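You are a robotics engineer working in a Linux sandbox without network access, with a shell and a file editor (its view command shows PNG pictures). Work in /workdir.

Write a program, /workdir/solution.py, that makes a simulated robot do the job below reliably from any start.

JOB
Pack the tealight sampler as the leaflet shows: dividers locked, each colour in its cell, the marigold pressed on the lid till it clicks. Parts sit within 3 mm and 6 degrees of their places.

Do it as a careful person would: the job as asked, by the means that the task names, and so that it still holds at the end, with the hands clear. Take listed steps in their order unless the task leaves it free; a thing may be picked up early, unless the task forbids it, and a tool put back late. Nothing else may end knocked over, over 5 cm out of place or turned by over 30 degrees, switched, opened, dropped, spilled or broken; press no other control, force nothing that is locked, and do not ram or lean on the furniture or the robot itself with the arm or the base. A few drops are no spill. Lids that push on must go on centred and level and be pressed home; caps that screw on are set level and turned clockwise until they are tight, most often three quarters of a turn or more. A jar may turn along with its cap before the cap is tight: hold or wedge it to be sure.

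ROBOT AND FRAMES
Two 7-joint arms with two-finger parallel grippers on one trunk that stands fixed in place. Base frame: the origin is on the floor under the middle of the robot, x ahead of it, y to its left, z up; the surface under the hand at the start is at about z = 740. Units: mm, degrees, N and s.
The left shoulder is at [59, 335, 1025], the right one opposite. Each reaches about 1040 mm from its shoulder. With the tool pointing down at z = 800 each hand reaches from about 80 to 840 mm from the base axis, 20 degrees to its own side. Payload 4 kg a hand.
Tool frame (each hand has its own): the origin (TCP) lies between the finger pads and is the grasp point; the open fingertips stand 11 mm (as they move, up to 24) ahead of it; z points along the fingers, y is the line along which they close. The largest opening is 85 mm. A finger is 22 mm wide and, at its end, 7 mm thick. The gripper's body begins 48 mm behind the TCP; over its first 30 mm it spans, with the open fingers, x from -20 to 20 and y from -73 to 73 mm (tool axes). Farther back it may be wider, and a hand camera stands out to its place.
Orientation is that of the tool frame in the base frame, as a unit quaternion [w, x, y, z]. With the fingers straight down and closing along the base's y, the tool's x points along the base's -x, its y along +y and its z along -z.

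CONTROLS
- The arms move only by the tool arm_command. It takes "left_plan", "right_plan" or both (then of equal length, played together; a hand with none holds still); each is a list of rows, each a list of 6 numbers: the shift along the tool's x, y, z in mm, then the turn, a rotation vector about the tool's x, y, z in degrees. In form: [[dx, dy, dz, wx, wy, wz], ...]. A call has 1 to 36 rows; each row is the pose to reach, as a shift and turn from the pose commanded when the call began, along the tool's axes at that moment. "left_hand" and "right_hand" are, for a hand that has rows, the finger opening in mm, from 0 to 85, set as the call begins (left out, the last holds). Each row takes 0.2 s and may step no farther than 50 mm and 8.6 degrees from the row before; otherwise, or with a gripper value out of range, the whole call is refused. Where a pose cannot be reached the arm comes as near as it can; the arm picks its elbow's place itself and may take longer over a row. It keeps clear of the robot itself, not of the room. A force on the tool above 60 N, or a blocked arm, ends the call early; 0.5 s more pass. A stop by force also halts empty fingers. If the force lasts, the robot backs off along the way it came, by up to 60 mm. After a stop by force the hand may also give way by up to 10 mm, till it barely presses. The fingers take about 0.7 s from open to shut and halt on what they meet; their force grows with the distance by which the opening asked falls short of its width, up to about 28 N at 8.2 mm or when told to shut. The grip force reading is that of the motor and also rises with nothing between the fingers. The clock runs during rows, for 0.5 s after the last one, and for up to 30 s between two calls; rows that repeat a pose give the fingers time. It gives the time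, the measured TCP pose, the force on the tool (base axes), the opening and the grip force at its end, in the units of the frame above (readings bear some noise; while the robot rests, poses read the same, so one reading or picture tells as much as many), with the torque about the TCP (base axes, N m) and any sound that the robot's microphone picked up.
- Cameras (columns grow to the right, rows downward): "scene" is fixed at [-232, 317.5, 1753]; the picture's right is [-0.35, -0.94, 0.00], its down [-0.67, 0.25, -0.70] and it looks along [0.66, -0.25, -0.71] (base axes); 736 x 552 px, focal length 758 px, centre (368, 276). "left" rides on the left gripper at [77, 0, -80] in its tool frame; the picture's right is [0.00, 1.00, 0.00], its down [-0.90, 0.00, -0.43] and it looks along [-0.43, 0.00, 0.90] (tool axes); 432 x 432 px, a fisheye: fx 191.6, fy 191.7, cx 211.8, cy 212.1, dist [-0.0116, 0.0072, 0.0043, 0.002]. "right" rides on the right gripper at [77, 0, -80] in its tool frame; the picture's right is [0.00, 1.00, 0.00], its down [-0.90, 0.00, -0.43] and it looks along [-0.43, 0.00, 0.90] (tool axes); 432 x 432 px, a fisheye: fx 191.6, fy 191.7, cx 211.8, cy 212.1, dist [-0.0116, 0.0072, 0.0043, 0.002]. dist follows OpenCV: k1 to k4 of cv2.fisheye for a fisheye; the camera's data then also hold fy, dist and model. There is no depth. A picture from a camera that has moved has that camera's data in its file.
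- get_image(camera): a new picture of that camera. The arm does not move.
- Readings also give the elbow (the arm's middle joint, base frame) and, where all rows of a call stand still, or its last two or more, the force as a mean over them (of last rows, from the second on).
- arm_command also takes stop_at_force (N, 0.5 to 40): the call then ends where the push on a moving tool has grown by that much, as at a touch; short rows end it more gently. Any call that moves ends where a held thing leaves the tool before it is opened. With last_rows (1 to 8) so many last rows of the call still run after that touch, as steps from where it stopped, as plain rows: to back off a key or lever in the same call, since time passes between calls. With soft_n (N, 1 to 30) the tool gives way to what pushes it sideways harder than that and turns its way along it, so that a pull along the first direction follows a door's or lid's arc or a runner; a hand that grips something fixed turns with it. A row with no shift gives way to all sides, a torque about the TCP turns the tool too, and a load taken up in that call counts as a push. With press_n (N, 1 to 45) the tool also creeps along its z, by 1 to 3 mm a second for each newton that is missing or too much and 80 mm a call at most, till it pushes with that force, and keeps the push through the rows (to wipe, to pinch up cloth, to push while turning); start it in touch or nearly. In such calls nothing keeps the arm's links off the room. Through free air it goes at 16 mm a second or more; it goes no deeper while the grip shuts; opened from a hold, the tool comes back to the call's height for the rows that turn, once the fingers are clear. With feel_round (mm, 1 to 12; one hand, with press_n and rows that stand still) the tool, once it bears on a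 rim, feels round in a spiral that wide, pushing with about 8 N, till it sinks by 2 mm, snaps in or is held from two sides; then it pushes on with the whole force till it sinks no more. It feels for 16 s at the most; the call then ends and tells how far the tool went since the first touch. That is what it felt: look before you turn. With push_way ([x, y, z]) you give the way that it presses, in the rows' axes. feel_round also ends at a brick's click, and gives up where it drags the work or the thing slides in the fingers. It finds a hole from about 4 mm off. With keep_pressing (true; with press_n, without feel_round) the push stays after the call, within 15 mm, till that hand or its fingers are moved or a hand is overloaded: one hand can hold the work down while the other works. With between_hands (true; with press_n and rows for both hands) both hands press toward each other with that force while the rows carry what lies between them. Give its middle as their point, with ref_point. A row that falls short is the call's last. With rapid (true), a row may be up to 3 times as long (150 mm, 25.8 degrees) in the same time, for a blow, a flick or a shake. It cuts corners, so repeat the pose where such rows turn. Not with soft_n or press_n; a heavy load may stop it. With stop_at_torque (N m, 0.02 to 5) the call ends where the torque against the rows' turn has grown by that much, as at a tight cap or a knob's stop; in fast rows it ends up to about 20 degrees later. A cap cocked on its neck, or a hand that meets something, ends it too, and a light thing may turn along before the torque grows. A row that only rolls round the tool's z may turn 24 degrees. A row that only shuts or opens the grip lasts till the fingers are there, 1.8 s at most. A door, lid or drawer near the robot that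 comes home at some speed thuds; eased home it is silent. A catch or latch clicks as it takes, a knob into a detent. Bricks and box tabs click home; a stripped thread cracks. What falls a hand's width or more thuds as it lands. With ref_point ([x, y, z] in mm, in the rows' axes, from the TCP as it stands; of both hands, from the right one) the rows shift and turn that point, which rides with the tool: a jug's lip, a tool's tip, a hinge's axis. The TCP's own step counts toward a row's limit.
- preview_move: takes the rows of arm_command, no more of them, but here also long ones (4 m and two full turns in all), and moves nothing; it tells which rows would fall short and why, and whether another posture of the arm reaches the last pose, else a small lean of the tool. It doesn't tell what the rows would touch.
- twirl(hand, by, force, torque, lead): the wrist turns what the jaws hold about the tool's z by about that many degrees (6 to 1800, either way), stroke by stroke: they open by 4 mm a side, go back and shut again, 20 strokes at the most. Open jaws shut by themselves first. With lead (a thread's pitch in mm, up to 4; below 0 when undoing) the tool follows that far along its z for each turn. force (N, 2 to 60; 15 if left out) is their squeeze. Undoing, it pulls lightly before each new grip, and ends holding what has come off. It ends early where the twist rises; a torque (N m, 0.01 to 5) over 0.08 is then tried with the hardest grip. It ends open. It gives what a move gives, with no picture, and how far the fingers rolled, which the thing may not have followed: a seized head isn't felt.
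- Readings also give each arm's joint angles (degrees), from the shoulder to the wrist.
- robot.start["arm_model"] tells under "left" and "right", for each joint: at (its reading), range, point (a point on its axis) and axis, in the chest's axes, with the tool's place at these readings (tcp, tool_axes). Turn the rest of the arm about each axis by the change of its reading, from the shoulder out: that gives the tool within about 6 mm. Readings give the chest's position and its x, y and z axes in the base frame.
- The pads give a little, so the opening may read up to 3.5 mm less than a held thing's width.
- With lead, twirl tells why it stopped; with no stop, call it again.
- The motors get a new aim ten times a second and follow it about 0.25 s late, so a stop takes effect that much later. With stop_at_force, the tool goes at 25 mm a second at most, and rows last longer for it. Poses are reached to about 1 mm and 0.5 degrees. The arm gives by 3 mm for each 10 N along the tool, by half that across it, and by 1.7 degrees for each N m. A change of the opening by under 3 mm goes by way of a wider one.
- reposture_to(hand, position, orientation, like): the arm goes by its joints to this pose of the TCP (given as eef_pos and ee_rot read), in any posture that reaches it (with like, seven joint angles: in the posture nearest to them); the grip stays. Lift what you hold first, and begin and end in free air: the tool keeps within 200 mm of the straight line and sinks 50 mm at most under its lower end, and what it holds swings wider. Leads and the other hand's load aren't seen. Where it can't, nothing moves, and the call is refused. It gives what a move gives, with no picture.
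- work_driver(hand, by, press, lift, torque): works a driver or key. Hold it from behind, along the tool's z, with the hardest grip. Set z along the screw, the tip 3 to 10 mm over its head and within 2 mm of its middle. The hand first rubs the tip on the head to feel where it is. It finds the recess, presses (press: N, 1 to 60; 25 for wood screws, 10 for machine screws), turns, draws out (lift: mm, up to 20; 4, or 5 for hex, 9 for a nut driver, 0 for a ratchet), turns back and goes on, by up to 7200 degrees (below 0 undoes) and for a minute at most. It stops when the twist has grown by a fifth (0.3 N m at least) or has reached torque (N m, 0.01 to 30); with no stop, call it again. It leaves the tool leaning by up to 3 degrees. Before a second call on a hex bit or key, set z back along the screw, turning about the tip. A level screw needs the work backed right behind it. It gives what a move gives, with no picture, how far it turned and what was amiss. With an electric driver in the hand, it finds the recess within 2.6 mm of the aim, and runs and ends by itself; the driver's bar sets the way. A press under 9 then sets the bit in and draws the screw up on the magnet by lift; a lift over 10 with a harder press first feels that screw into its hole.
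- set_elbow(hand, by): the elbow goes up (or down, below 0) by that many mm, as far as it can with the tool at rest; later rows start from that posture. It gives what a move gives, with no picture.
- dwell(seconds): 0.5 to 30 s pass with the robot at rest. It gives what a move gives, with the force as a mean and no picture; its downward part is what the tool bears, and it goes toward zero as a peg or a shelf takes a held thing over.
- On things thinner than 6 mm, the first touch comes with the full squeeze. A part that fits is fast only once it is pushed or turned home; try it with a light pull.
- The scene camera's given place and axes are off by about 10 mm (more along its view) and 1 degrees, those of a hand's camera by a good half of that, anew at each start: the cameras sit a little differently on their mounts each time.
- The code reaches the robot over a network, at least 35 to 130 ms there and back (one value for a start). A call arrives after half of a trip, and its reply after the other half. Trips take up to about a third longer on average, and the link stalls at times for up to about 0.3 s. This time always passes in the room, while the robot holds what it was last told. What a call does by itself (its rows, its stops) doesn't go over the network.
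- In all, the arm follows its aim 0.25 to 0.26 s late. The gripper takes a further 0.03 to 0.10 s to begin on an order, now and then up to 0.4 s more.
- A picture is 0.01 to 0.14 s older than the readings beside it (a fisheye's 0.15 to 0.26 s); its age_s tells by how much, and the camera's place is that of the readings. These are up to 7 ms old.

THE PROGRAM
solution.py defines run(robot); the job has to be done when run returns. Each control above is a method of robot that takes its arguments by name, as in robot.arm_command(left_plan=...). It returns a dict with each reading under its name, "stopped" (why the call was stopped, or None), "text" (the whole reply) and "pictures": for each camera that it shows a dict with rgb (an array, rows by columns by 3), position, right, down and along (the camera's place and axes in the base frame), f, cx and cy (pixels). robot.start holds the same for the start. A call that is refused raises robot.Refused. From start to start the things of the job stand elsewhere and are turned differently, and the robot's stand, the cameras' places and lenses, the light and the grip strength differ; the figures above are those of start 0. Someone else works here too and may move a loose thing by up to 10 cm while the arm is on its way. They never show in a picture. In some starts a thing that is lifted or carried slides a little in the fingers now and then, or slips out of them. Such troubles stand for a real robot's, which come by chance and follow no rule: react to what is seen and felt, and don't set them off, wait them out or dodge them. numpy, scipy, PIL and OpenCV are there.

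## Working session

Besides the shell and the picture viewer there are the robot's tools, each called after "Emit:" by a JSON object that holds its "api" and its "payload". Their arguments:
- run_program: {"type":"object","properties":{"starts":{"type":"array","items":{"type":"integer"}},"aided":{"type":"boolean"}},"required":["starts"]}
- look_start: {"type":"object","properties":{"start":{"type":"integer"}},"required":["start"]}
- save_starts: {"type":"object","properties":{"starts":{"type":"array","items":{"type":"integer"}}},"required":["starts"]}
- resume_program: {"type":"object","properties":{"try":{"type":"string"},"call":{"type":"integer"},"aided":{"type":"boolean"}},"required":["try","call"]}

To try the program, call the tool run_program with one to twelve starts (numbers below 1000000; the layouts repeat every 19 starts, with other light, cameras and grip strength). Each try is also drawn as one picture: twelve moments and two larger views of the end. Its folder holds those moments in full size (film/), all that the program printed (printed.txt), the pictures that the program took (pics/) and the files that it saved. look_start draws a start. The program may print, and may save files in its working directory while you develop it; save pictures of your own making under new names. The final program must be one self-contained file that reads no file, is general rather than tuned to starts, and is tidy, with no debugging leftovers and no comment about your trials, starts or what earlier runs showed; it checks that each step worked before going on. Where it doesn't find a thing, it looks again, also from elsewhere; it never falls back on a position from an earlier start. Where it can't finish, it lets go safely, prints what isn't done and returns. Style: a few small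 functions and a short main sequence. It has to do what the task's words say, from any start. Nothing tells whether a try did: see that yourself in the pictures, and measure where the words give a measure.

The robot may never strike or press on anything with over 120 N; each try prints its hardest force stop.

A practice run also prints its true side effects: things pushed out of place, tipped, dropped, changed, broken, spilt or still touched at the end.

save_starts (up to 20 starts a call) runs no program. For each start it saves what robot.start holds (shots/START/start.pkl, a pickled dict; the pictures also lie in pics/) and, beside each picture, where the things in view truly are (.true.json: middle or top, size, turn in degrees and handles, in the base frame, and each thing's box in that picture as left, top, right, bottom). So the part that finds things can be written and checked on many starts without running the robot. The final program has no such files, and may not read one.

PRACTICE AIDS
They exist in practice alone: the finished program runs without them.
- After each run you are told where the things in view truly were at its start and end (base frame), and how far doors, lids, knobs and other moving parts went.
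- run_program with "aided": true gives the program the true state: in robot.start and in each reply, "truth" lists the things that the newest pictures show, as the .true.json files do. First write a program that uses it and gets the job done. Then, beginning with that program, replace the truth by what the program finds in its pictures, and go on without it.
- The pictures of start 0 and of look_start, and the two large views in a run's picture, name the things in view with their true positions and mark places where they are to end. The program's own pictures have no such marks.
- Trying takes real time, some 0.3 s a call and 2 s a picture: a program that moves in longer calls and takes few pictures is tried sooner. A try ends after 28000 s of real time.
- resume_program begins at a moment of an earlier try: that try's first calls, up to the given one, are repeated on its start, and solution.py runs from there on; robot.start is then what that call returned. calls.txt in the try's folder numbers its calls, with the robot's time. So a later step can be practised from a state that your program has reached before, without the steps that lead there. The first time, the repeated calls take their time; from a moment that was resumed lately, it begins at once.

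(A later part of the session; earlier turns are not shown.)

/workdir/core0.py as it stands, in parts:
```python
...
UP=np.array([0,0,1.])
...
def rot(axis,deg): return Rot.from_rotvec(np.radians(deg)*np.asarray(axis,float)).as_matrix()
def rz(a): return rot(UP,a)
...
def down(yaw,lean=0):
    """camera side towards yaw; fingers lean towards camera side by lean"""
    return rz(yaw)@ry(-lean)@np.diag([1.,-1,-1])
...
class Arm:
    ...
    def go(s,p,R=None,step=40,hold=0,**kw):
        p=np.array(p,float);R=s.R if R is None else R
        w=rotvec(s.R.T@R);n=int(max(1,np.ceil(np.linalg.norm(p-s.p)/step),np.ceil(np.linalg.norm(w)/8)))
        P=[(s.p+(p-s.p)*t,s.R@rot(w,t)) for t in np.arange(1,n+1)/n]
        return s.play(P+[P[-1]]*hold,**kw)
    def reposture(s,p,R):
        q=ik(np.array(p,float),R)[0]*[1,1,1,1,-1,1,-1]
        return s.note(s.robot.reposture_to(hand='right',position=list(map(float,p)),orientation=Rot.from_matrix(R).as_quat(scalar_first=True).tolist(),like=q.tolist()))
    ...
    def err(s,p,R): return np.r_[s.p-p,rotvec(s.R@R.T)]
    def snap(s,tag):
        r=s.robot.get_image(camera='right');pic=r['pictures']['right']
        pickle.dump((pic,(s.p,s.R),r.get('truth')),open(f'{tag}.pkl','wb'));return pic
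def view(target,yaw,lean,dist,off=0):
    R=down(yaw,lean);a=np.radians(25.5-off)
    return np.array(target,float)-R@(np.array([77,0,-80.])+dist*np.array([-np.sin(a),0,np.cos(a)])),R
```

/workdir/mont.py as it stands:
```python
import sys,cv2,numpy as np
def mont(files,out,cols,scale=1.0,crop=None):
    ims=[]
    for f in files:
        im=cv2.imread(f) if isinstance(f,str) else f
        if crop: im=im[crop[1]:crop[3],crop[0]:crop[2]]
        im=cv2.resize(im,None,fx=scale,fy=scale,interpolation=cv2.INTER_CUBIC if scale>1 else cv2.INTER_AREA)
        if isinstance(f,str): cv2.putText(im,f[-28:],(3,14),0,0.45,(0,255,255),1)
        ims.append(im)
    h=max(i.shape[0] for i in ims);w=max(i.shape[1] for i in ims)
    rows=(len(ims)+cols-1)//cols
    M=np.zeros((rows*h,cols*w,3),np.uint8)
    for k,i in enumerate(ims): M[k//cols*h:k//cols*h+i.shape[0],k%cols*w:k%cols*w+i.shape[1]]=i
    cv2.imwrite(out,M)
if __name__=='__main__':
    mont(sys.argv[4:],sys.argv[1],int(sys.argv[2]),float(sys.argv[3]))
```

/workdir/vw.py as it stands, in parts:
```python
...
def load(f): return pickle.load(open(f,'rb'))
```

```bash
cd /workdir; cat > cal0.py <<'E'
exec(open('core0.py').read())
from scipy.optimize import least_squares
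from scipy.ndimage import map_coordinates, gaussian_filter1d
import sys,glob
def project(pic,P,cal):
    Rc=np.array([pic['right'],pic['down'],pic['along']])
    q=((P-pic['position'])@Rc.T-cal[:3])@rot(cal[3:6],1)
    r=np.hypot(q[...,0],q[...,1])+1e-9
    t=np.arctan2(r,q[...,2]);k=pic['dist'];t2=t*t
    td=t*(1+t2*(k[0]+t2*(k[1]+t2*(k[2]+t2*k[3]))))*(1+cal[6]/100)
    return np.stack([pic['f']*td*q[...,0]/r+pic['cx']+cal[7],pic['fy']*td*q[...,1]/r+pic['cy']+cal[8]],-1)
def rect(a,b,n=24):
    t=np.linspace(-.92,.92,n);o=np.ones(n);z=0*o
    P=np.vstack([np.c_[a*t,b*o,z],np.c_[a*t,-b*o,z],np.c_[a*o,b*t,z],np.c_[-a*o,b*t,z]])
    N=np.vstack([np.c_[z,o,z],np.c_[z,-o,z],np.c_[o,z,z],np.c_[-o,z,z]])
    return P,N
def model(x):
    P,N=rect(x[4]/2,x[5]/2);R=rz(x[3]);return P@R.T+x[:3],N@R.T
def run(d,free,verbose=False,use=None):
    V=[pickle.load(open(f,'rb')) for f in sorted(glob.glob(d+'/cal?.pkl'))]
    if use: V=[V[i] for i in use]
    t=V[0][2][0];pics=[v[0] for v in V]
    x=np.r_[t['centre'][:2],769,t['yaw'],188,137,0,np.zeros(9)];x0=x.copy()
    sig=np.array([50,50,5,10,free[0],free[0],1,6,6,6,1,1,1,free[1],free[2],free[2]])
    G=[p['rgb'].astype(np.float32).mean(2) for p in pics]
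    for rng in (14,10,6,3,2,2):
        obs=[]
        for p,g in zip(pics,G):
            P,N=model(x);u=project(p,P,x[7:]);tn=project(p,P+np.cross(UP,N),x[7:])-u
            n=tn[:,::-1]*[1,-1];n/=np.linalg.norm(n,axis=1)[:,None];n*=np.sign(((project(p,P+N,x[7:])-u)*n).sum(1))[:,None]
            s=np.arange(-rng-1,rng+1.01,.25);U=u[:,None]+n[:,None]*s[None,:,None]
            prof=map_coordinates(g,[U[...,1],U[...,0]],order=3,mode='nearest')
            gr=-gaussian_filter1d(prof,2,axis=1,order=1)*4
            k=np.clip(gr[:,4:-4].argmax(1)+4,1,len(s)-2);i=np.arange(len(k))
            a,b,c=gr[i,k-1],gr[i,k],gr[i,k+1];off=s[k]+.25*np.clip(.5*(a-c)/np.minimum(a-2*b+c,-1e-6),-1,1)
            ok=(((P-p['position'])*N).sum(1)>0)&(b>10)&(np.hypot(*(u-[212,212]).T)<200)&((u[:,1]<235)|((abs(u[:,0]-212)<60)&(u[:,1]<325)))
            obs.append((ok,(u+n*off[:,None])[ok],n[ok]))
        def res(x):
            P,_=model(x)
            return np.concatenate([((project(p,P[ok],x[7:])-u)*n).sum(1)+x[6] for p,(ok,u,n) in zip(pics,obs)]+[(x-x0)/sig*.3])
        r=least_squares(res,x,loss='cauchy',f_scale=rng/6,x_scale=sig);x=r.x
    e=r.fun[:-len(x)]
    print(d[-8:],x[:7],x[7:],'mad %.3f n %d'%(np.median(abs(e)),len(e)))
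    if verbose:
        k=0
        for ok,u,n in obs:
            ee=np.full(96,np.nan);ee[ok]=e[k:k+ok.sum()];k+=ok.sum();print('   ',np.array([np.nanmedian(v) if np.isfinite(v).any() else np.nan for v in ee.reshape(4,-1)]))
    return x
if __name__=='__main__':
  for s in (6,14,4):
    d=f'runs/006_start{s}'
    run(d,[1e-3,1e-3,1e-3]);run(d,[2,1e-3,1e-3],1);run(d,[2,2,1e-3]);run(d,[2,2,2]);run(d,[1e-3,1e-3,1e-3],use=[2,4,5])
E
python3 cal0.py; python3 mont.py v/a.png 6 0.72 runs/006_start6/cal[0-5].png runs/006_start14/cal[2-7].png runs/006_start4/cal[2-7].png
```

```text
6_start6 [ 453.92 -398.9   768.48  -90.15  188.    137.      0.06] [ 2.25  4.86  0.33 -0.02  0.25 -0.5   0.   -0.   -0.  ] mad 0.131 n 718
6_start6 [ 453.91 -398.89  768.61  -90.15  187.5   136.59    0.17] [ 2.25  4.81  0.41 -0.03  0.25 -0.5   0.   -0.   -0.  ] mad 0.130 n 718
    [-0.08  0.02  0.24 -0.26]
    [-0.12  0.08 -0.06  0.07]
    [-0.03 -0.07  0.05  0.13]
    [-0.13  0.06  0.06 -0.16]
    [ 0.13  0.12 -0.3   0.28]
    [ 0.19 -0.2  -0.02  0.13]
    [ 0.01  0.02 -0.04 -0.06]
    [-0.05  0.05  0.09 -0.09]
6_start6 [ 453.91 -398.9   768.78  -90.15  187.6   136.76    0.03] [ 2.27  4.99 -0.21  0.02  0.25 -0.5   0.33 -0.    0.  ] mad 0.134 n 718
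6_start6 [ 453.92 -398.9   768.82  -90.14  187.6   136.77   -0.  ] [ 2.19  5.07 -0.35 -0.01  0.12 -0.53  0.43 -0.49  0.2 ] mad 0.135 n 718
6_start6 [ 453.81 -399.01  778.21  -90.39  188.    137.      0.13] [ 3.31  8.84 -8.77 -0.11 -0.11 -0.42 -0.    0.    0.  ] mad 0.127 n 288
_start14 [ 467.48 -477.42  767.79   66.35  188.    137.      0.51] [-3.67 -5.65 -7.52 -0.05  0.43 -0.2   0.   -0.   -0.  ] mad 0.108 n 710
_start14 [ 467.49 -477.42  768.22   66.36  186.54  135.82    0.8 ] [-3.65 -5.7  -7.25 -0.06  0.43 -0.2   0.   -0.    0.  ] mad 0.109 n 710
    [-0.02 -0.03 -0.01  0.11]
    [-0.01 -0.07  0.07 -0.18]
    [ 0.03 -0.12  0.08 -0.05]
    [-0.06 -0.01 -0.21  0.02]
    [ 0.01  0.15  0.06 -0.06]
    [ 0.16 -0.08 -0.01  0.12]
    [-0.06  0.22  0.06  0.06]
    [-0.04  0.01  0.02 -0.03]
_start14 [ 467.48 -477.42  768.41   66.36  187.16  136.47    0.47] [-3.68 -5.42 -8.45  0.02  0.44 -0.2   0.58 -0.    0.  ] mad 0.107 n 710
_start14 [ 467.48 -477.42  768.61   66.36  186.95  136.36    0.4 ] [-3.71 -5.09 -8.99 -0.17  0.4  -0.21  0.92 -0.16  0.92] mad 0.106 n 710
_start14 [ 467.53 -477.45  771.66   66.22  188.    137.      0.55] [ -3.25  -4.29 -11.27  -0.14   0.27  -0.13   0.     0.    -0.  ] mad 0.112 n 287
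6_start4 [ 548.52 -428.9   768.27  -94.38  188.    137.      0.11] [ -3.68  -1.37 -14.74  -0.46  -0.56  -0.46   0.     0.    -0.  ] mad 0.125 n 722
6_start4 [ 548.52 -428.9   768.79  -94.38  185.96  135.23    0.57] [ -3.65  -1.47 -14.35  -0.48  -0.56  -0.47   0.     0.    -0.  ] mad 0.121 n 722
    [-0.02  0.    0.07 -0.01]
    [-0.09 -0.02 -0.02 -0.11]
    [-0.11  0.09  0.05  0.11]
    [ 0.07 -0.04 -0.05 -0.08]
    [ 0.1  -0.03 -0.1  -0.02]
    [-0.1   0.02  0.07  0.03]
    [0.12 0.   0.11 0.1 ]
    [ 0.07  0.01  0.03 -0.08]
6_start4 [ 548.52 -428.91  769.15  -94.37  187.21  136.52   -0.07] [ -3.68  -0.94 -16.73  -0.34  -0.54  -0.47   1.11   0.     0.  ] mad 0.120 n 722
6_start4 [ 548.52 -428.91  769.19  -94.38  187.1   136.44   -0.06] [ -3.61  -0.89 -16.78  -0.36  -0.45  -0.45   1.16   0.37   0.13] mad 0.118 n 722
6_start4 [ 548.55 -428.93  768.89  -94.65  188.    137.     -0.05] [ -3.29  -1.15 -14.9   -0.41  -0.74  -0.26   0.     0.    -0.  ] mad 0.109 n 288[ WARN:0@0.022] global loadsave.cpp:275 findDecoder imread_('runs/006_start6/cal[0-5].png'): can't open/read file: check file path/integrity
Traceback (most recent call last):
  File "/workdir/mont.py", line 16, in <module>
    mont(sys.argv[4:],sys.argv[1],int(sys.argv[2]),float(sys.argv[3]))
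    ~~~~^^^^^^^^^^^^^^^^^^^^^^^^^^^^^^^^^^^^^^^^^^^^^^^^^^^^^^^^^^^^^^
  File "/workdir/mont.py", line 7, in mont
    im=cv2.resize(im,None,fx=scale,fy=scale,interpolation=cv2.INTER_CUBIC if scale>1 else cv2.INTER_AREA)
cv2.error: OpenCV(4.12.0) /io/opencv/modules/imgproc/src/resize.cpp:4208: error: (-215:Assertion failed) !ssize.empty() in function 'resize'
```

View /workdir/v/a.png

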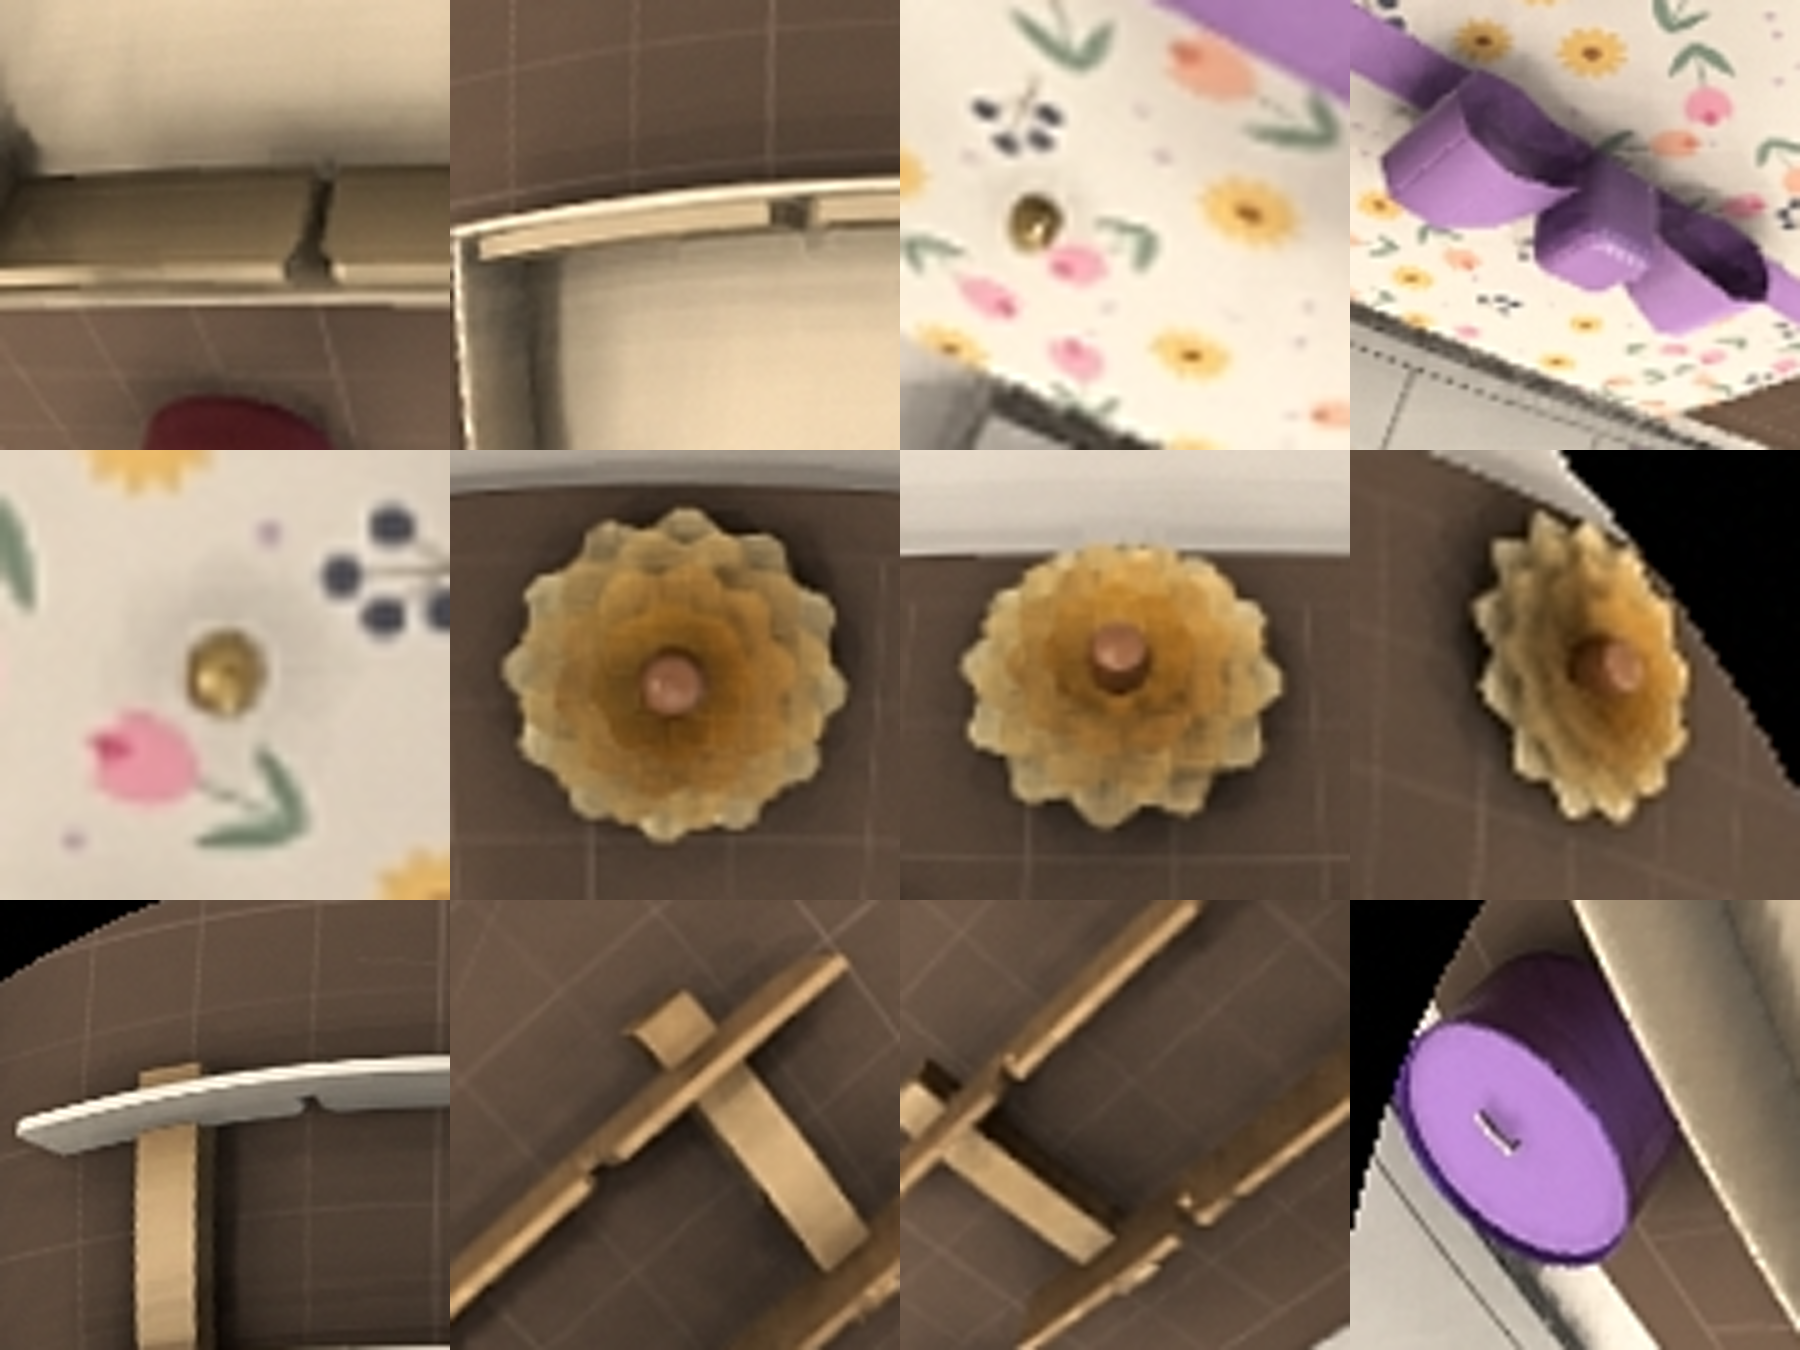

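```bash
cd /workdir; cat > exp1.py <<'E'
LOG=open('log.txt','w')
def log(*a): print(*a,file=LOG,flush=True)
def st(a,tag):
    extra={k:v for k,v in a.r.items() if k not in BASE}
    log(tag,a.p,'F',a.F,'T',a.T,'gap',a.gap,a.r['right_grip_force'],'|',(a.r['stopped'] or '')[:90],extra or '',[l for l in a.r['text'].split('\n') if 'sound' in l or 'heard' in l or 'click' in l])
def precise(a,p,R):
    a.go(p,R,hold=1)
    for i in range(3):
        e=a.err(p,R)
        if abs(e[:2]).max()<.35 and abs(e[3:]).max()<.2:break
        a.go(a.p-e[:3]*.6,rot(e[3:],-.6)@a.R,hold=1)
    log('   err',i,a.err(p,R))
def run(robot):
    global BASE
    a=Arm(robot)
    a.reposture([400,-400,900],down(-60));BASE=set(a.r)
    tray=np.array([453.9,-398.9,0]);ty=-90.15
    jobs=[([324,-399,0],-90,[22.2,0,0],ty),([284,-399,0],-90,[-22.2,0,0],ty),([319,-572,0],0,[0,45.3,0],ty+90),([319,-614,0],0,[0,0,0],ty+90),([319,-656,0],0,[0,-45.3,0],ty+90)]
    for k,(c,yaw,off,yaw2) in enumerate(jobs):
        lean=12 if k<2 else 0
        c=np.array(c,float)+UP*760;R=down(yaw,lean);p=c+UP*11*np.sin(np.radians(lean))-24*R[:,2]
        a.go(p+UP*50,R,grip=16,hold=1);a.snap(f'd{k}a')
        precise(a,p+UP*15,R);a.go(p,step=5,stop_at_force=5);st(a,'down')
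        a.go(a.p,grip=0,hold=2);st(a,'shut');rel=a.R.T@(c-a.p);Rrel=a.R.T@rz(yaw)
        a.go(a.p+UP*45,step=10,hold=1);st(a,'up');a.snap(f'd{k}b')
        R=rz(yaw2)@Rrel.T;p=tray+off+UP*758.5-R@rel
        a.go(p+UP*45,R);precise(a,p+UP*22,R);a.snap(f'd{k}c')
        a.go(a.p-UP*28,step=2,stop_at_force=4);st(a,'ins');log('    vs home',a.err(p,R));a.snap(f'd{k}d')
        a.go(a.p-UP*10,step=1,stop_at_force=12);st(a,'press');log('    vs home',a.err(p,R))
        a.go(a.p,grip=12,hold=1);st(a,'open');a.go(a.p+UP*60,hold=1);a.snap(f'd{k}e')
    p,R=view(tray+UP*769,-10,10,150,15);a.go(p,R,grip=85,hold=2);a.snap('e')
E
cat core0.py exp1.py > solution.py
```

```text
(no output)
```

Emit:
{"api": "run_program", "payload": {"starts": [6]}}

```text
start 6: the program ran to its end; ended at 122 s after 106 calls; force stops 0; side effects: none; picture: runs/007_start6/film.png
truly, at the start (base frame, mm): sampler tray middle [454.0, -400.0, 758.0], turned -90.0 degrees; long divider middle [284.0, -400.0, 760.0], turned -90.0 degrees; long divider middle [324.0, -400.0, 760.0], turned -90.0 degrees; short divider middle [319.0, -573.0, 760.0], turned 0.0 degrees; short divider middle [319.0, -615.0, 760.0], turned 0.0 degrees; short divider middle [319.0, -657.0, 760.0], turned 0.0 degrees; rose tealight middle [569.0, -36.0, 756.0], turned -18.0 degrees; lavender tealight middle [375.0, -192.0, 756.0], turned -164.0 degrees; mint tealight middle [565.0, -147.0, 756.0], turned -180.0 degrees; rose tealight middle [506.0, -237.0, 756.0], turned -86.0 degrees; lavender tealight middle [263.0, -263.0, 756.0], turned -164.0 degrees; mint tealight middle [393.0, -250.0, 756.0], turned -177.0 degrees; mint tealight middle [232.0, -41.0, 756.0], turned 62.0 degrees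; lavender tealight middle [557.0, -350.0, 756.0], turned -84.0 degrees; rose tealight middle [455.0, -16.0, 756.0], turned -19.0 degrees; mint tealight middle [318.0, -36.0, 756.0], turned -3.0 degrees
truly, at the end (base frame, mm): sampler tray middle [454.0, -400.0, 758.0], turned -90.0 degrees; long divider middle [284.0, -400.0, 760.0], turned -90.0 degrees; long divider middle [476.0, -400.0, 759.0], turned -90.0 degrees; short divider middle [454.0, -354.0, 759.0], turned 0.0 degrees; short divider middle [454.0, -399.0, 759.0], turned 0.0 degrees; short divider middle [454.0, -444.0, 759.0], turned 0.0 degrees; rose tealight middle [569.0, -36.0, 756.0], turned -18.0 degrees; lavender tealight middle [375.0, -192.0, 756.0], turned -164.0 degrees; mint tealight middle [565.0, -147.0, 756.0], turned -180.0 degrees; rose tealight middle [506.0, -237.0, 756.0], turned -86.0 degrees; lavender tealight middle [263.0, -263.0, 756.0], turned -164.0 degrees; mint tealight middle [393.0, -250.0, 756.0], turned -177.0 degrees; mint tealight middle [232.0, -41.0, 756.0], turned 62.0 degrees; lavender tealight middle [557.0, -350.0, 756.0], turned -84.0 degrees; rose tealight middle [455.0, -16.0, 756.0], turned -19.0 degrees; mint tealight middle [318.0, -36.0, 756.0], turned -3.0 degrees
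```

```bash
cd /workdir; cat runs/007*/log.txt; cat > pm.py <<'E'
import sys,pickle,cv2
from mont import mont
ims=[]
for f in sys.argv[3:]:
    im=pickle.load(open(f,'rb'))[0]['rgb'][...,::-1].copy();cv2.putText(im,f.split('/')[-1][:-4],(3,14),0,0.5,(0,255,255),1);ims.append(im)
mont(ims,'v/a.png',int(sys.argv[1]),float(sys.argv[2]))
E
python3 pm.py 4 1.1 runs/007*/{d0a,d0b,d0c,d0d,d1e,d2a,d2c,d2d,d4c,d4d,d4e,e}.pkl
```

```text
   err 2 [-0.1  -0.39 -0.16  0.31  0.03  0.24]
down [ 324.4 -394.3  785. ] F [-0.1 -0.1  0.2] T [0.   0.02 0.  ] gap 15.5 0.1 |  {"right joints allow a turn about the tool's z of": [160.0, -340.0]} []
shut [ 324.4 -394.3  785.1] F [ 0.2 -1.   0.3] T [-0.03  0.02  0.02] gap 1.9 20.6 |  {'left_mean force': [0.05, 0.21, -0.15], 'right_mean force': [0.01, 0.04, -0.09], "right joints allow a turn about the tool's z of": [160.0, -340.0]} []
up [ 324.  -394.2  830.8] F [-0.5  0.4  0.1] T [0.   0.01 0.01] gap 1.9 21.0 |  {"right joints allow a turn about the tool's z of": [160.0, -340.0]} []
   err 1 [ 0.19 -0.3   0.3   0.   -0.02 -0.01]
ins [ 476.8 -393.7  784.3] F [ 0.2 -0.2  0.1] T [ 0.    0.   -0.02] gap 1.9 20.6 | stopped in row 13 (right hand): the force on the tool changed by as much as was asked; the {"right joints allow a turn about the tool's z of": [130.0, -330.0], 'stopped in row 13 (right hand)': "the force on the tool changed by as much as was asked; the commanded pose now lies on the row's line, as far along as the tool got"} []
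    vs home [ 0.29  0.5   0.7  -0.   -0.    0.15]
press [ 476.9 -393.7  784.3] F [ 0.7 -0.1  0.8] T [-0.02 -0.03  0.  ] gap 1.9 20.4 | stopped in row 7 (right hand): the force on the tool changed by as much as was asked; the  {"right joints allow a turn about the tool's z of": [130.0, -330.0], 'stopped in row 7 (right hand)': "the force on the tool changed by as much as was asked; the commanded pose now lies on the row's line, as far along as the tool got"} []
    vs home [ 0.39  0.5   0.7  -0.   -0.    0.15]
open [ 476.6 -393.9  784.2] F [-0.5 -0.8  0.8] T [-0.01 -0.03 -0.02] gap 11.9 0.0 |  {'left_mean force': [-0.09, 0.04, 0.2], 'right_mean force': [-0.09, 0.03, 0.11], "right joints allow a turn about the tool's z of": [130.0, -330.0]} []
   err 1 [-0.3   0.01  0.24 -0.02  0.14 -0.18]
down [ 286.  -393.9  786.1] F [-0.5 -0.7 -0.1] T [ 0.02  0.   -0.01] gap 16.3 0.0 |  {"right joints allow a turn about the tool's z of": [0.0, 0.0]} []
shut [ 284.8 -394.   785.9] F [-2.   1.2  0.4] T [-0.01  0.06  0.04] gap 1.9 20.3 |  {'left_mean force': [-0.12, -0.03, -0.55], 'right_mean force': [-1.8, 0.18, 0.63], "right joints allow a turn about the tool's z of": [0.0, 0.0]} []
up [ 284.3 -394.2  830.3] F [-0.1  0.2  0.2] T [-0.03  0.    0.  ] gap 0.0 21.5 | stopped in row 6 (right hand): the held thing left the tool; the commanded pose is now the {"right joints allow a turn about the tool's z of": [90.0, -360.0], 'stopped in row 6 (right hand)': 'the held thing left the tool; the commanded pose is now the measured one'} []
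   err 2 [ 0.79 -0.1   0.7  -0.24 -0.1  -0.  ]
ins [ 432.6 -394.1  778.7] F [ 0.  -0.3  0.4] T [0.01 0.01 0.  ] gap 0.0 21.5 |  {"right joints allow a turn about the tool's z of": [140.0, -340.0]} []
    vs home [ 0.09 -0.2  -5.7  -0.32  0.    0.15]
press [ 432.7 -394.3  776.6] F [-0.8 -0.1  0.9] T [0.02 0.03 0.01] gap 0.0 16.1 | stopped in row 9 (right hand): the force on the tool changed by as much as was asked; the  {"right joints allow a turn about the tool's z of": [140.0, -340.0], 'stopped in row 9 (right hand)': "the force on the tool changed by as much as was asked; the commanded pose now lies on the row's line, as far along as the tool got"} []
    vs home [ 0.19 -0.4  -7.8  -0.32  0.    0.15]
open [ 432.7 -394.1  776.9] F [ 0.6 -0.2  1.7] T [ 0.04 -0.03 -0.04] gap 12.0 0.1 |  {'left_mean force': [0.46, -0.15, 0.02], 'right_mean force': [-0.07, -0.11, 2.18], "right joints allow a turn about the tool's z of": [140.0, -340.0]} []
   err 2 [ 0.4   0.1  -0.1   0.34  0.11  0.11]
down [ 317.3 -572.3  784.1] F [ 0.7  0.6 -0.3] T [ 0.   -0.01  0.  ] gap 15.8 0.0 |  {"right joints allow a turn about the tool's z of": [290.0, -210.0]} []
shut [ 317.3 -572.4  784. ] F [-0.2  0.3  0.6] T [0.01 0.02 0.02] gap 2.1 19.8 |  {'left_mean force': [0.03, 0.12, -0.04], 'right_mean force': [-0.13, -0.05, -0.28], "right joints allow a turn about the tool's z of": [290.0, -210.0]} []
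up [ 317.9 -571.3  828.9] F [-0.1 -0.4  0.3] T [ 0.   -0.01  0.03] gap 2.1 19.5 |  {"right joints allow a turn about the tool's z of": [290.0, -210.0]} []
   err 0 [ 0.1   0.3   0.4  -0.   -0.11  0.04]
ins [ 453.5 -353.8  782.9] F [-1.1  0.   0. ] T [ 0.01  0.05 -0.01] gap 2.1 19.8 | stopped in row 14 (right hand): the force on the tool changed by as much as was asked; the {"right joints allow a turn about the tool's z of": [230.0, -240.0], 'stopped in row 14 (right hand)': "the force on the tool changed by as much as was asked; the commanded pose now lies on the row's line, as far along as the tool got"} []
    vs home [ 1.3   0.2   0.4  -0.    0.    0.04]
press [ 453.5 -354.   782.8] F [0.6 0.2 0.2] T [-0.02  0.08  0.06] gap 2.1 19.8 | stopped in row 7 (right hand): the force on the tool changed by as much as was asked; the  {"right joints allow a turn about the tool's z of": [230.0, -240.0], 'stopped in row 7 (right hand)': "the force on the tool changed by as much as was asked; the commanded pose now lies on the row's line, as far along as the tool got"} []
    vs home [ 1.3  -0.    0.3  -0.    0.    0.04]
open [ 452.8 -354.7  783. ] F [-0.6  0.   0.9] T [-0.04  0.01  0.  ] gap 12.0 0.0 |  {'left_mean force': [0.28, -0.21, -0.2], 'right_mean force': [0.07, 0.06, 0.33], "right joints allow a turn about the tool's z of": [230.0, -240.0]} []
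   err 2 [-0.5   0.1   0.   -0.23  0.23 -0.11]
down [ 319.8 -613.7  784.3] F [0.3 0.1 0.5] T [-0.01  0.02  0.01] gap 16.5 0.1 |  {"right joints allow a turn about the tool's z of": [290.0, -200.0]} []
shut [ 319.7 -614.1  784.3] F [-0.6 -2.4  0.4] T [-0.05  0.01  0.03] gap 2.3 19.2 |  {'left_mean force': [-0.02, -0.03, -0.08], 'right_mean force': [-0.19, -0.88, -0.02], "right joints allow a turn about the tool's z of": [290.0, -200.0]} []
up [ 319.5 -613.3  828.5] F [0.4 0.4 0.2] T [-0.02  0.01 -0.06] gap 2.3 19.9 |  {"right joints allow a turn about the tool's z of": [290.0, -200.0]} []
   err 2 [-0.9   0.2   0.2   0.11 -0.    0.04]
ins [ 454.  -398.8  783.3] F [-0.7  0.   0.6] T [ 0.03  0.02 -0.02] gap 2.3 19.3 | stopped in row 13 (right hand): the force on the tool changed by as much as was asked; the {"right joints allow a turn about the tool's z of": [240.0, -230.0], 'stopped in row 13 (right hand)': "the force on the tool changed by as much as was asked; the commanded pose now lies on the row's line, as far along as the tool got"} []
    vs home [-0.6   0.2   0.5   0.23 -0.    0.15]
press [ 453.7 -399.2  783.3] F [-0.2 -0.3  1.5] T [-0.01  0.   -0.04] gap 2.3 19.9 | stopped in row 7 (right hand): the force on the tool changed by as much as was asked; the  {"right joints allow a turn about the tool's z of": [240.0, -230.0], 'stopped in row 7 (right hand)': "the force on the tool changed by as much as was asked; the commanded pose now lies on the row's line, as far along as the tool got"} []
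    vs home [-0.9  -0.2   0.5   0.11 -0.    0.04]
open [ 453.8 -399.1  783.3] F [-0.4  0.1  0.1] T [-0.01  0.    0.  ] gap 11.8 0.0 |  {'left_mean force': [-0.05, 0.11, -0.03], 'right_mean force': [-0.22, 0.12, 0.12], "right joints allow a turn about the tool's z of": [240.0, -230.0]} []
   err 2 [-0.3   0.2   0.2  -0.23  0.23 -0.11]
down [ 320.1 -656.1  783.3] F [ 0.5 -0.7  0.4] T [0.   0.04 0.02] gap 15.9 0.1 |  {"right joints allow a turn about the tool's z of": [290.0, -190.0]} []
shut [ 320.2 -656.2  783.1] F [-0.1 -1.2  0. ] T [-0.01  0.03  0.04] gap 1.8 20.0 |  {'left_mean force': [-0.21, 0.02, 0.01], 'right_mean force': [0.21, -0.61, 0.18], "right joints allow a turn about the tool's z of": [290.0, -190.0]} []
up [ 320.1 -655.8  828.7] F [0.6 0.6 0.2] T [-0.02 -0.04  0.01] gap 1.8 19.8 |  {"right joints allow a turn about the tool's z of": [290.0, -190.0]} []
   err 2 [ 0.1  -0.2   0.1   0.11 -0.23 -0.08]
ins [ 454.6 -444.5  782.3] F [0.1 0.  0.9] T [ 0.    0.06 -0.02] gap 1.8 19.4 | stopped in row 13 (right hand): the force on the tool changed by as much as was asked; the {"right joints allow a turn about the tool's z of": [250.0, -230.0], 'stopped in row 13 (right hand)': "the force on the tool changed by as much as was asked; the commanded pose now lies on the row's line, as far along as the tool got"} []
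    vs home [-0.5  -0.1   0.7   0.23 -0.11 -0.08]
press [ 454.8 -444.5  782.3] F [-0.4  0.9  1. ] T [ 0.02  0.08 -0.05] gap 1.8 20.2 | stopped in row 8 (right hand): the force on the tool changed by as much as was asked; the  {"right joints allow a turn about the tool's z of": [250.0, -230.0], 'stopped in row 8 (right hand)': "the force on the tool changed by as much as was asked; the commanded pose now lies on the row's line, as far along as the tool got"} []
    vs home [-0.3  -0.1   0.7   0.23 -0.11 -0.08]
open [ 454.8 -444.4  782.3] F [ 1.  -0.4 -0.6] T [ 0.   -0.02 -0.03] gap 11.8 0.0 |  {'left_mean force': [0.2, 0.01, 0.14], 'right_mean force': [0.03, -0.16, 0.26], "right joints allow a turn about the tool's z of": [250.0, -230.0]} []
```

View /workdir/v/a.png

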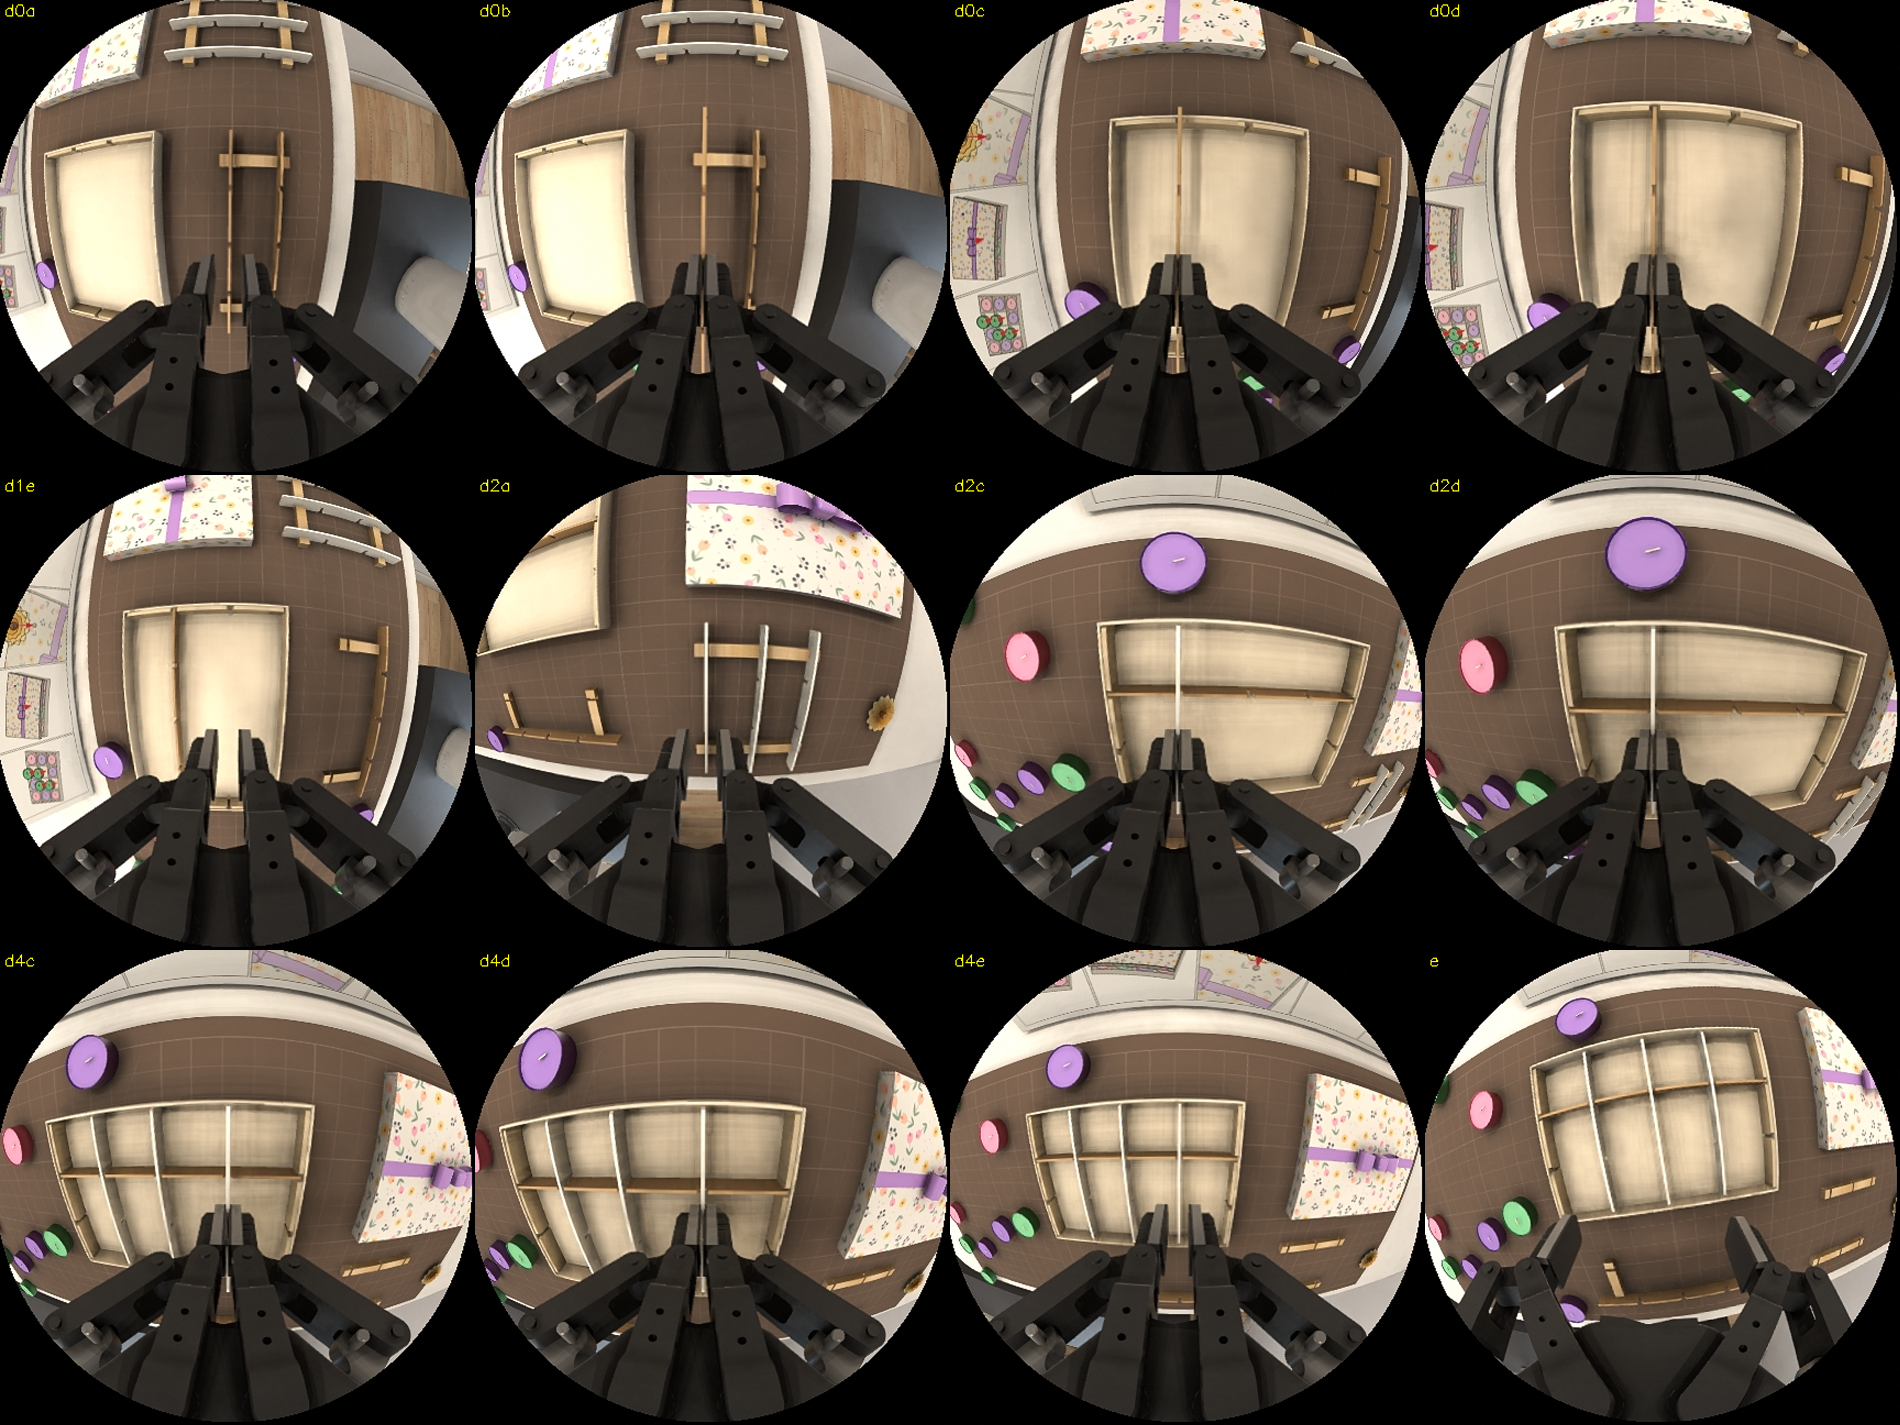

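```bash
cd /workdir; cat > meas.py <<'E'
from cal0 import *
from mont import mont
cal=np.array([2.27,4.99,-0.21,0.02,0.25,-0.5,0.33,0,0])
def L(f): return pickle.load(open(f,'rb'))[0]
def plane(pic,c,ex,ey,hx,hy,res,grid=5):
    u=np.arange(-hx,hx,res);v=np.arange(-hy,hy,res)
    P=np.array(c,float)+u[None,:,None]*np.array(ex)+v[:,None,None]*np.array(ey)
    m=project(pic,P,cal).astype(np.float32)
    im=cv2.remap(pic['rgb'],m[...,0],m[...,1],cv2.INTER_CUBIC)[...,::-1].copy()
    for a in np.arange(-100,101,grid):
        for b in np.arange(-100,101,grid):
            cv2.circle(im,(int((a+hx)/res),int((b+hy)/res)),2 if a==0 or b==0 else 1,(0,0,255) if a==0 or b==0 else (255,0,0),-1)
    return im
def tri(obs,x0):
    r=least_squares(lambda X:np.concatenate([project(p,X,cal)-u for p,u in obs]),x0);return r.x,abs(r.fun).max()
if __name__=='__main__':
    c={i:L(f'runs/005_start6/c{i}.pkl') for i in range(9)};b6=L('runs/003_start6/b6.pkl')
    f=lambda cc,h,x,y:np.array([cc[0]-h+(x+.5)*2*h/450-.5,cc[1]-h+(y+.5)*2*h/450-.5])
    print('stud',tri([(c[5],f((115,175),30,135,222)),(c[6],f((198,180),25,226,222))],[519,-721,760]))
    print('knob top',tri([(c[7],f((205,148),45,223,234)),(c[8],f((205,200),45,220,198)),(c[4],f((374,95),30,272,220))],[310,-759,760]))
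    print('petal',tri([(c[7],f((205,148),45,53,222)),(c[8],f((205,200),45,62,212))],[310,-759,760]),tri([(c[7],f((205,148),45,398,238)),(c[8],f((205,200),45,382,230))],[310,-759,760]))
    pics=[c[4],c[5],c[6],b6]
    def model(x):
        P,N=rect(x[4]/2,x[5]/2);R=rz(x[3]);return P@R.T+x[:3],N@R.T
    x=np.array([482,-653,760,90,194,143.])
    for rng in (10,6,3,2):
        obs=[]
        for p in pics:
            g=p['rgb'].astype(np.float32).mean(2)
            P,N=model(x);u=project(p,P,cal);tn=project(p,P+np.cross(UP,N),cal)-u
            n=tn[:,::-1]*[1,-1];n/=np.linalg.norm(n,axis=1)[:,None];n*=np.sign(((project(p,P+N,cal)-u)*n).sum(1))[:,None]
            s=np.arange(-rng-1,rng+1.01,.25);U=u[:,None]+n[:,None]*s[None,:,None]
            gr=-gaussian_filter1d(map_coordinates(g,[U[...,1],U[...,0]],order=3,mode='nearest'),2,axis=1,order=1)*4
            k=gr[:,4:-4].argmax(1)+4
            ok=(gr.max(1)>20)&(np.hypot(*(u-[212,212]).T)<200)&((u[:,1]<235)|((abs(u[:,0]-212)<60)&(u[:,1]<325)))
            obs.append((ok,(u+n*s[k][:,None])[ok],n[ok]))
        r=least_squares(lambda x:np.concatenate([((project(p,model(x)[0][ok],cal)-u)*n).sum(1) for p,(ok,u,n) in zip(pics,obs)]),x,loss='cauchy',f_scale=rng/6);x=r.x
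    print('lid',x,np.median(abs(r.fun)))
    C=x[:3]
    mont([plane(c[4],C+UP*h,[0,-1,0],[-1,0,0],45,22,.1) for h in (0,12,16,20)]+[plane(c[5],C+[-d,0,10],[0,-1,0],[0,0,-1],45,22,.1) for d in (7,10)]+[plane(c[6],C+UP*h,[0,-1,0],[-1,0,0],45,22,.1) for h in (12,16)],'v/a.png',2)
E
python3 meas.py
```

```text
stud (array([ 525.2 , -715.7 ,  763.06]), np.float64(0.29032469245036907))
knob top (array([ 310.79, -762.46,  762.63]), np.float64(0.7312897962615921))
petal (array([ 333.14, -764.08,  755.91]), np.float64(0.09064267328147935)) (array([ 288.73, -761.88,  754.61]), np.float64(0.4691187172088007))
lid [ 484.51 -653.9   763.33   89.91  193.8   142.81] 0.215926232991518
```

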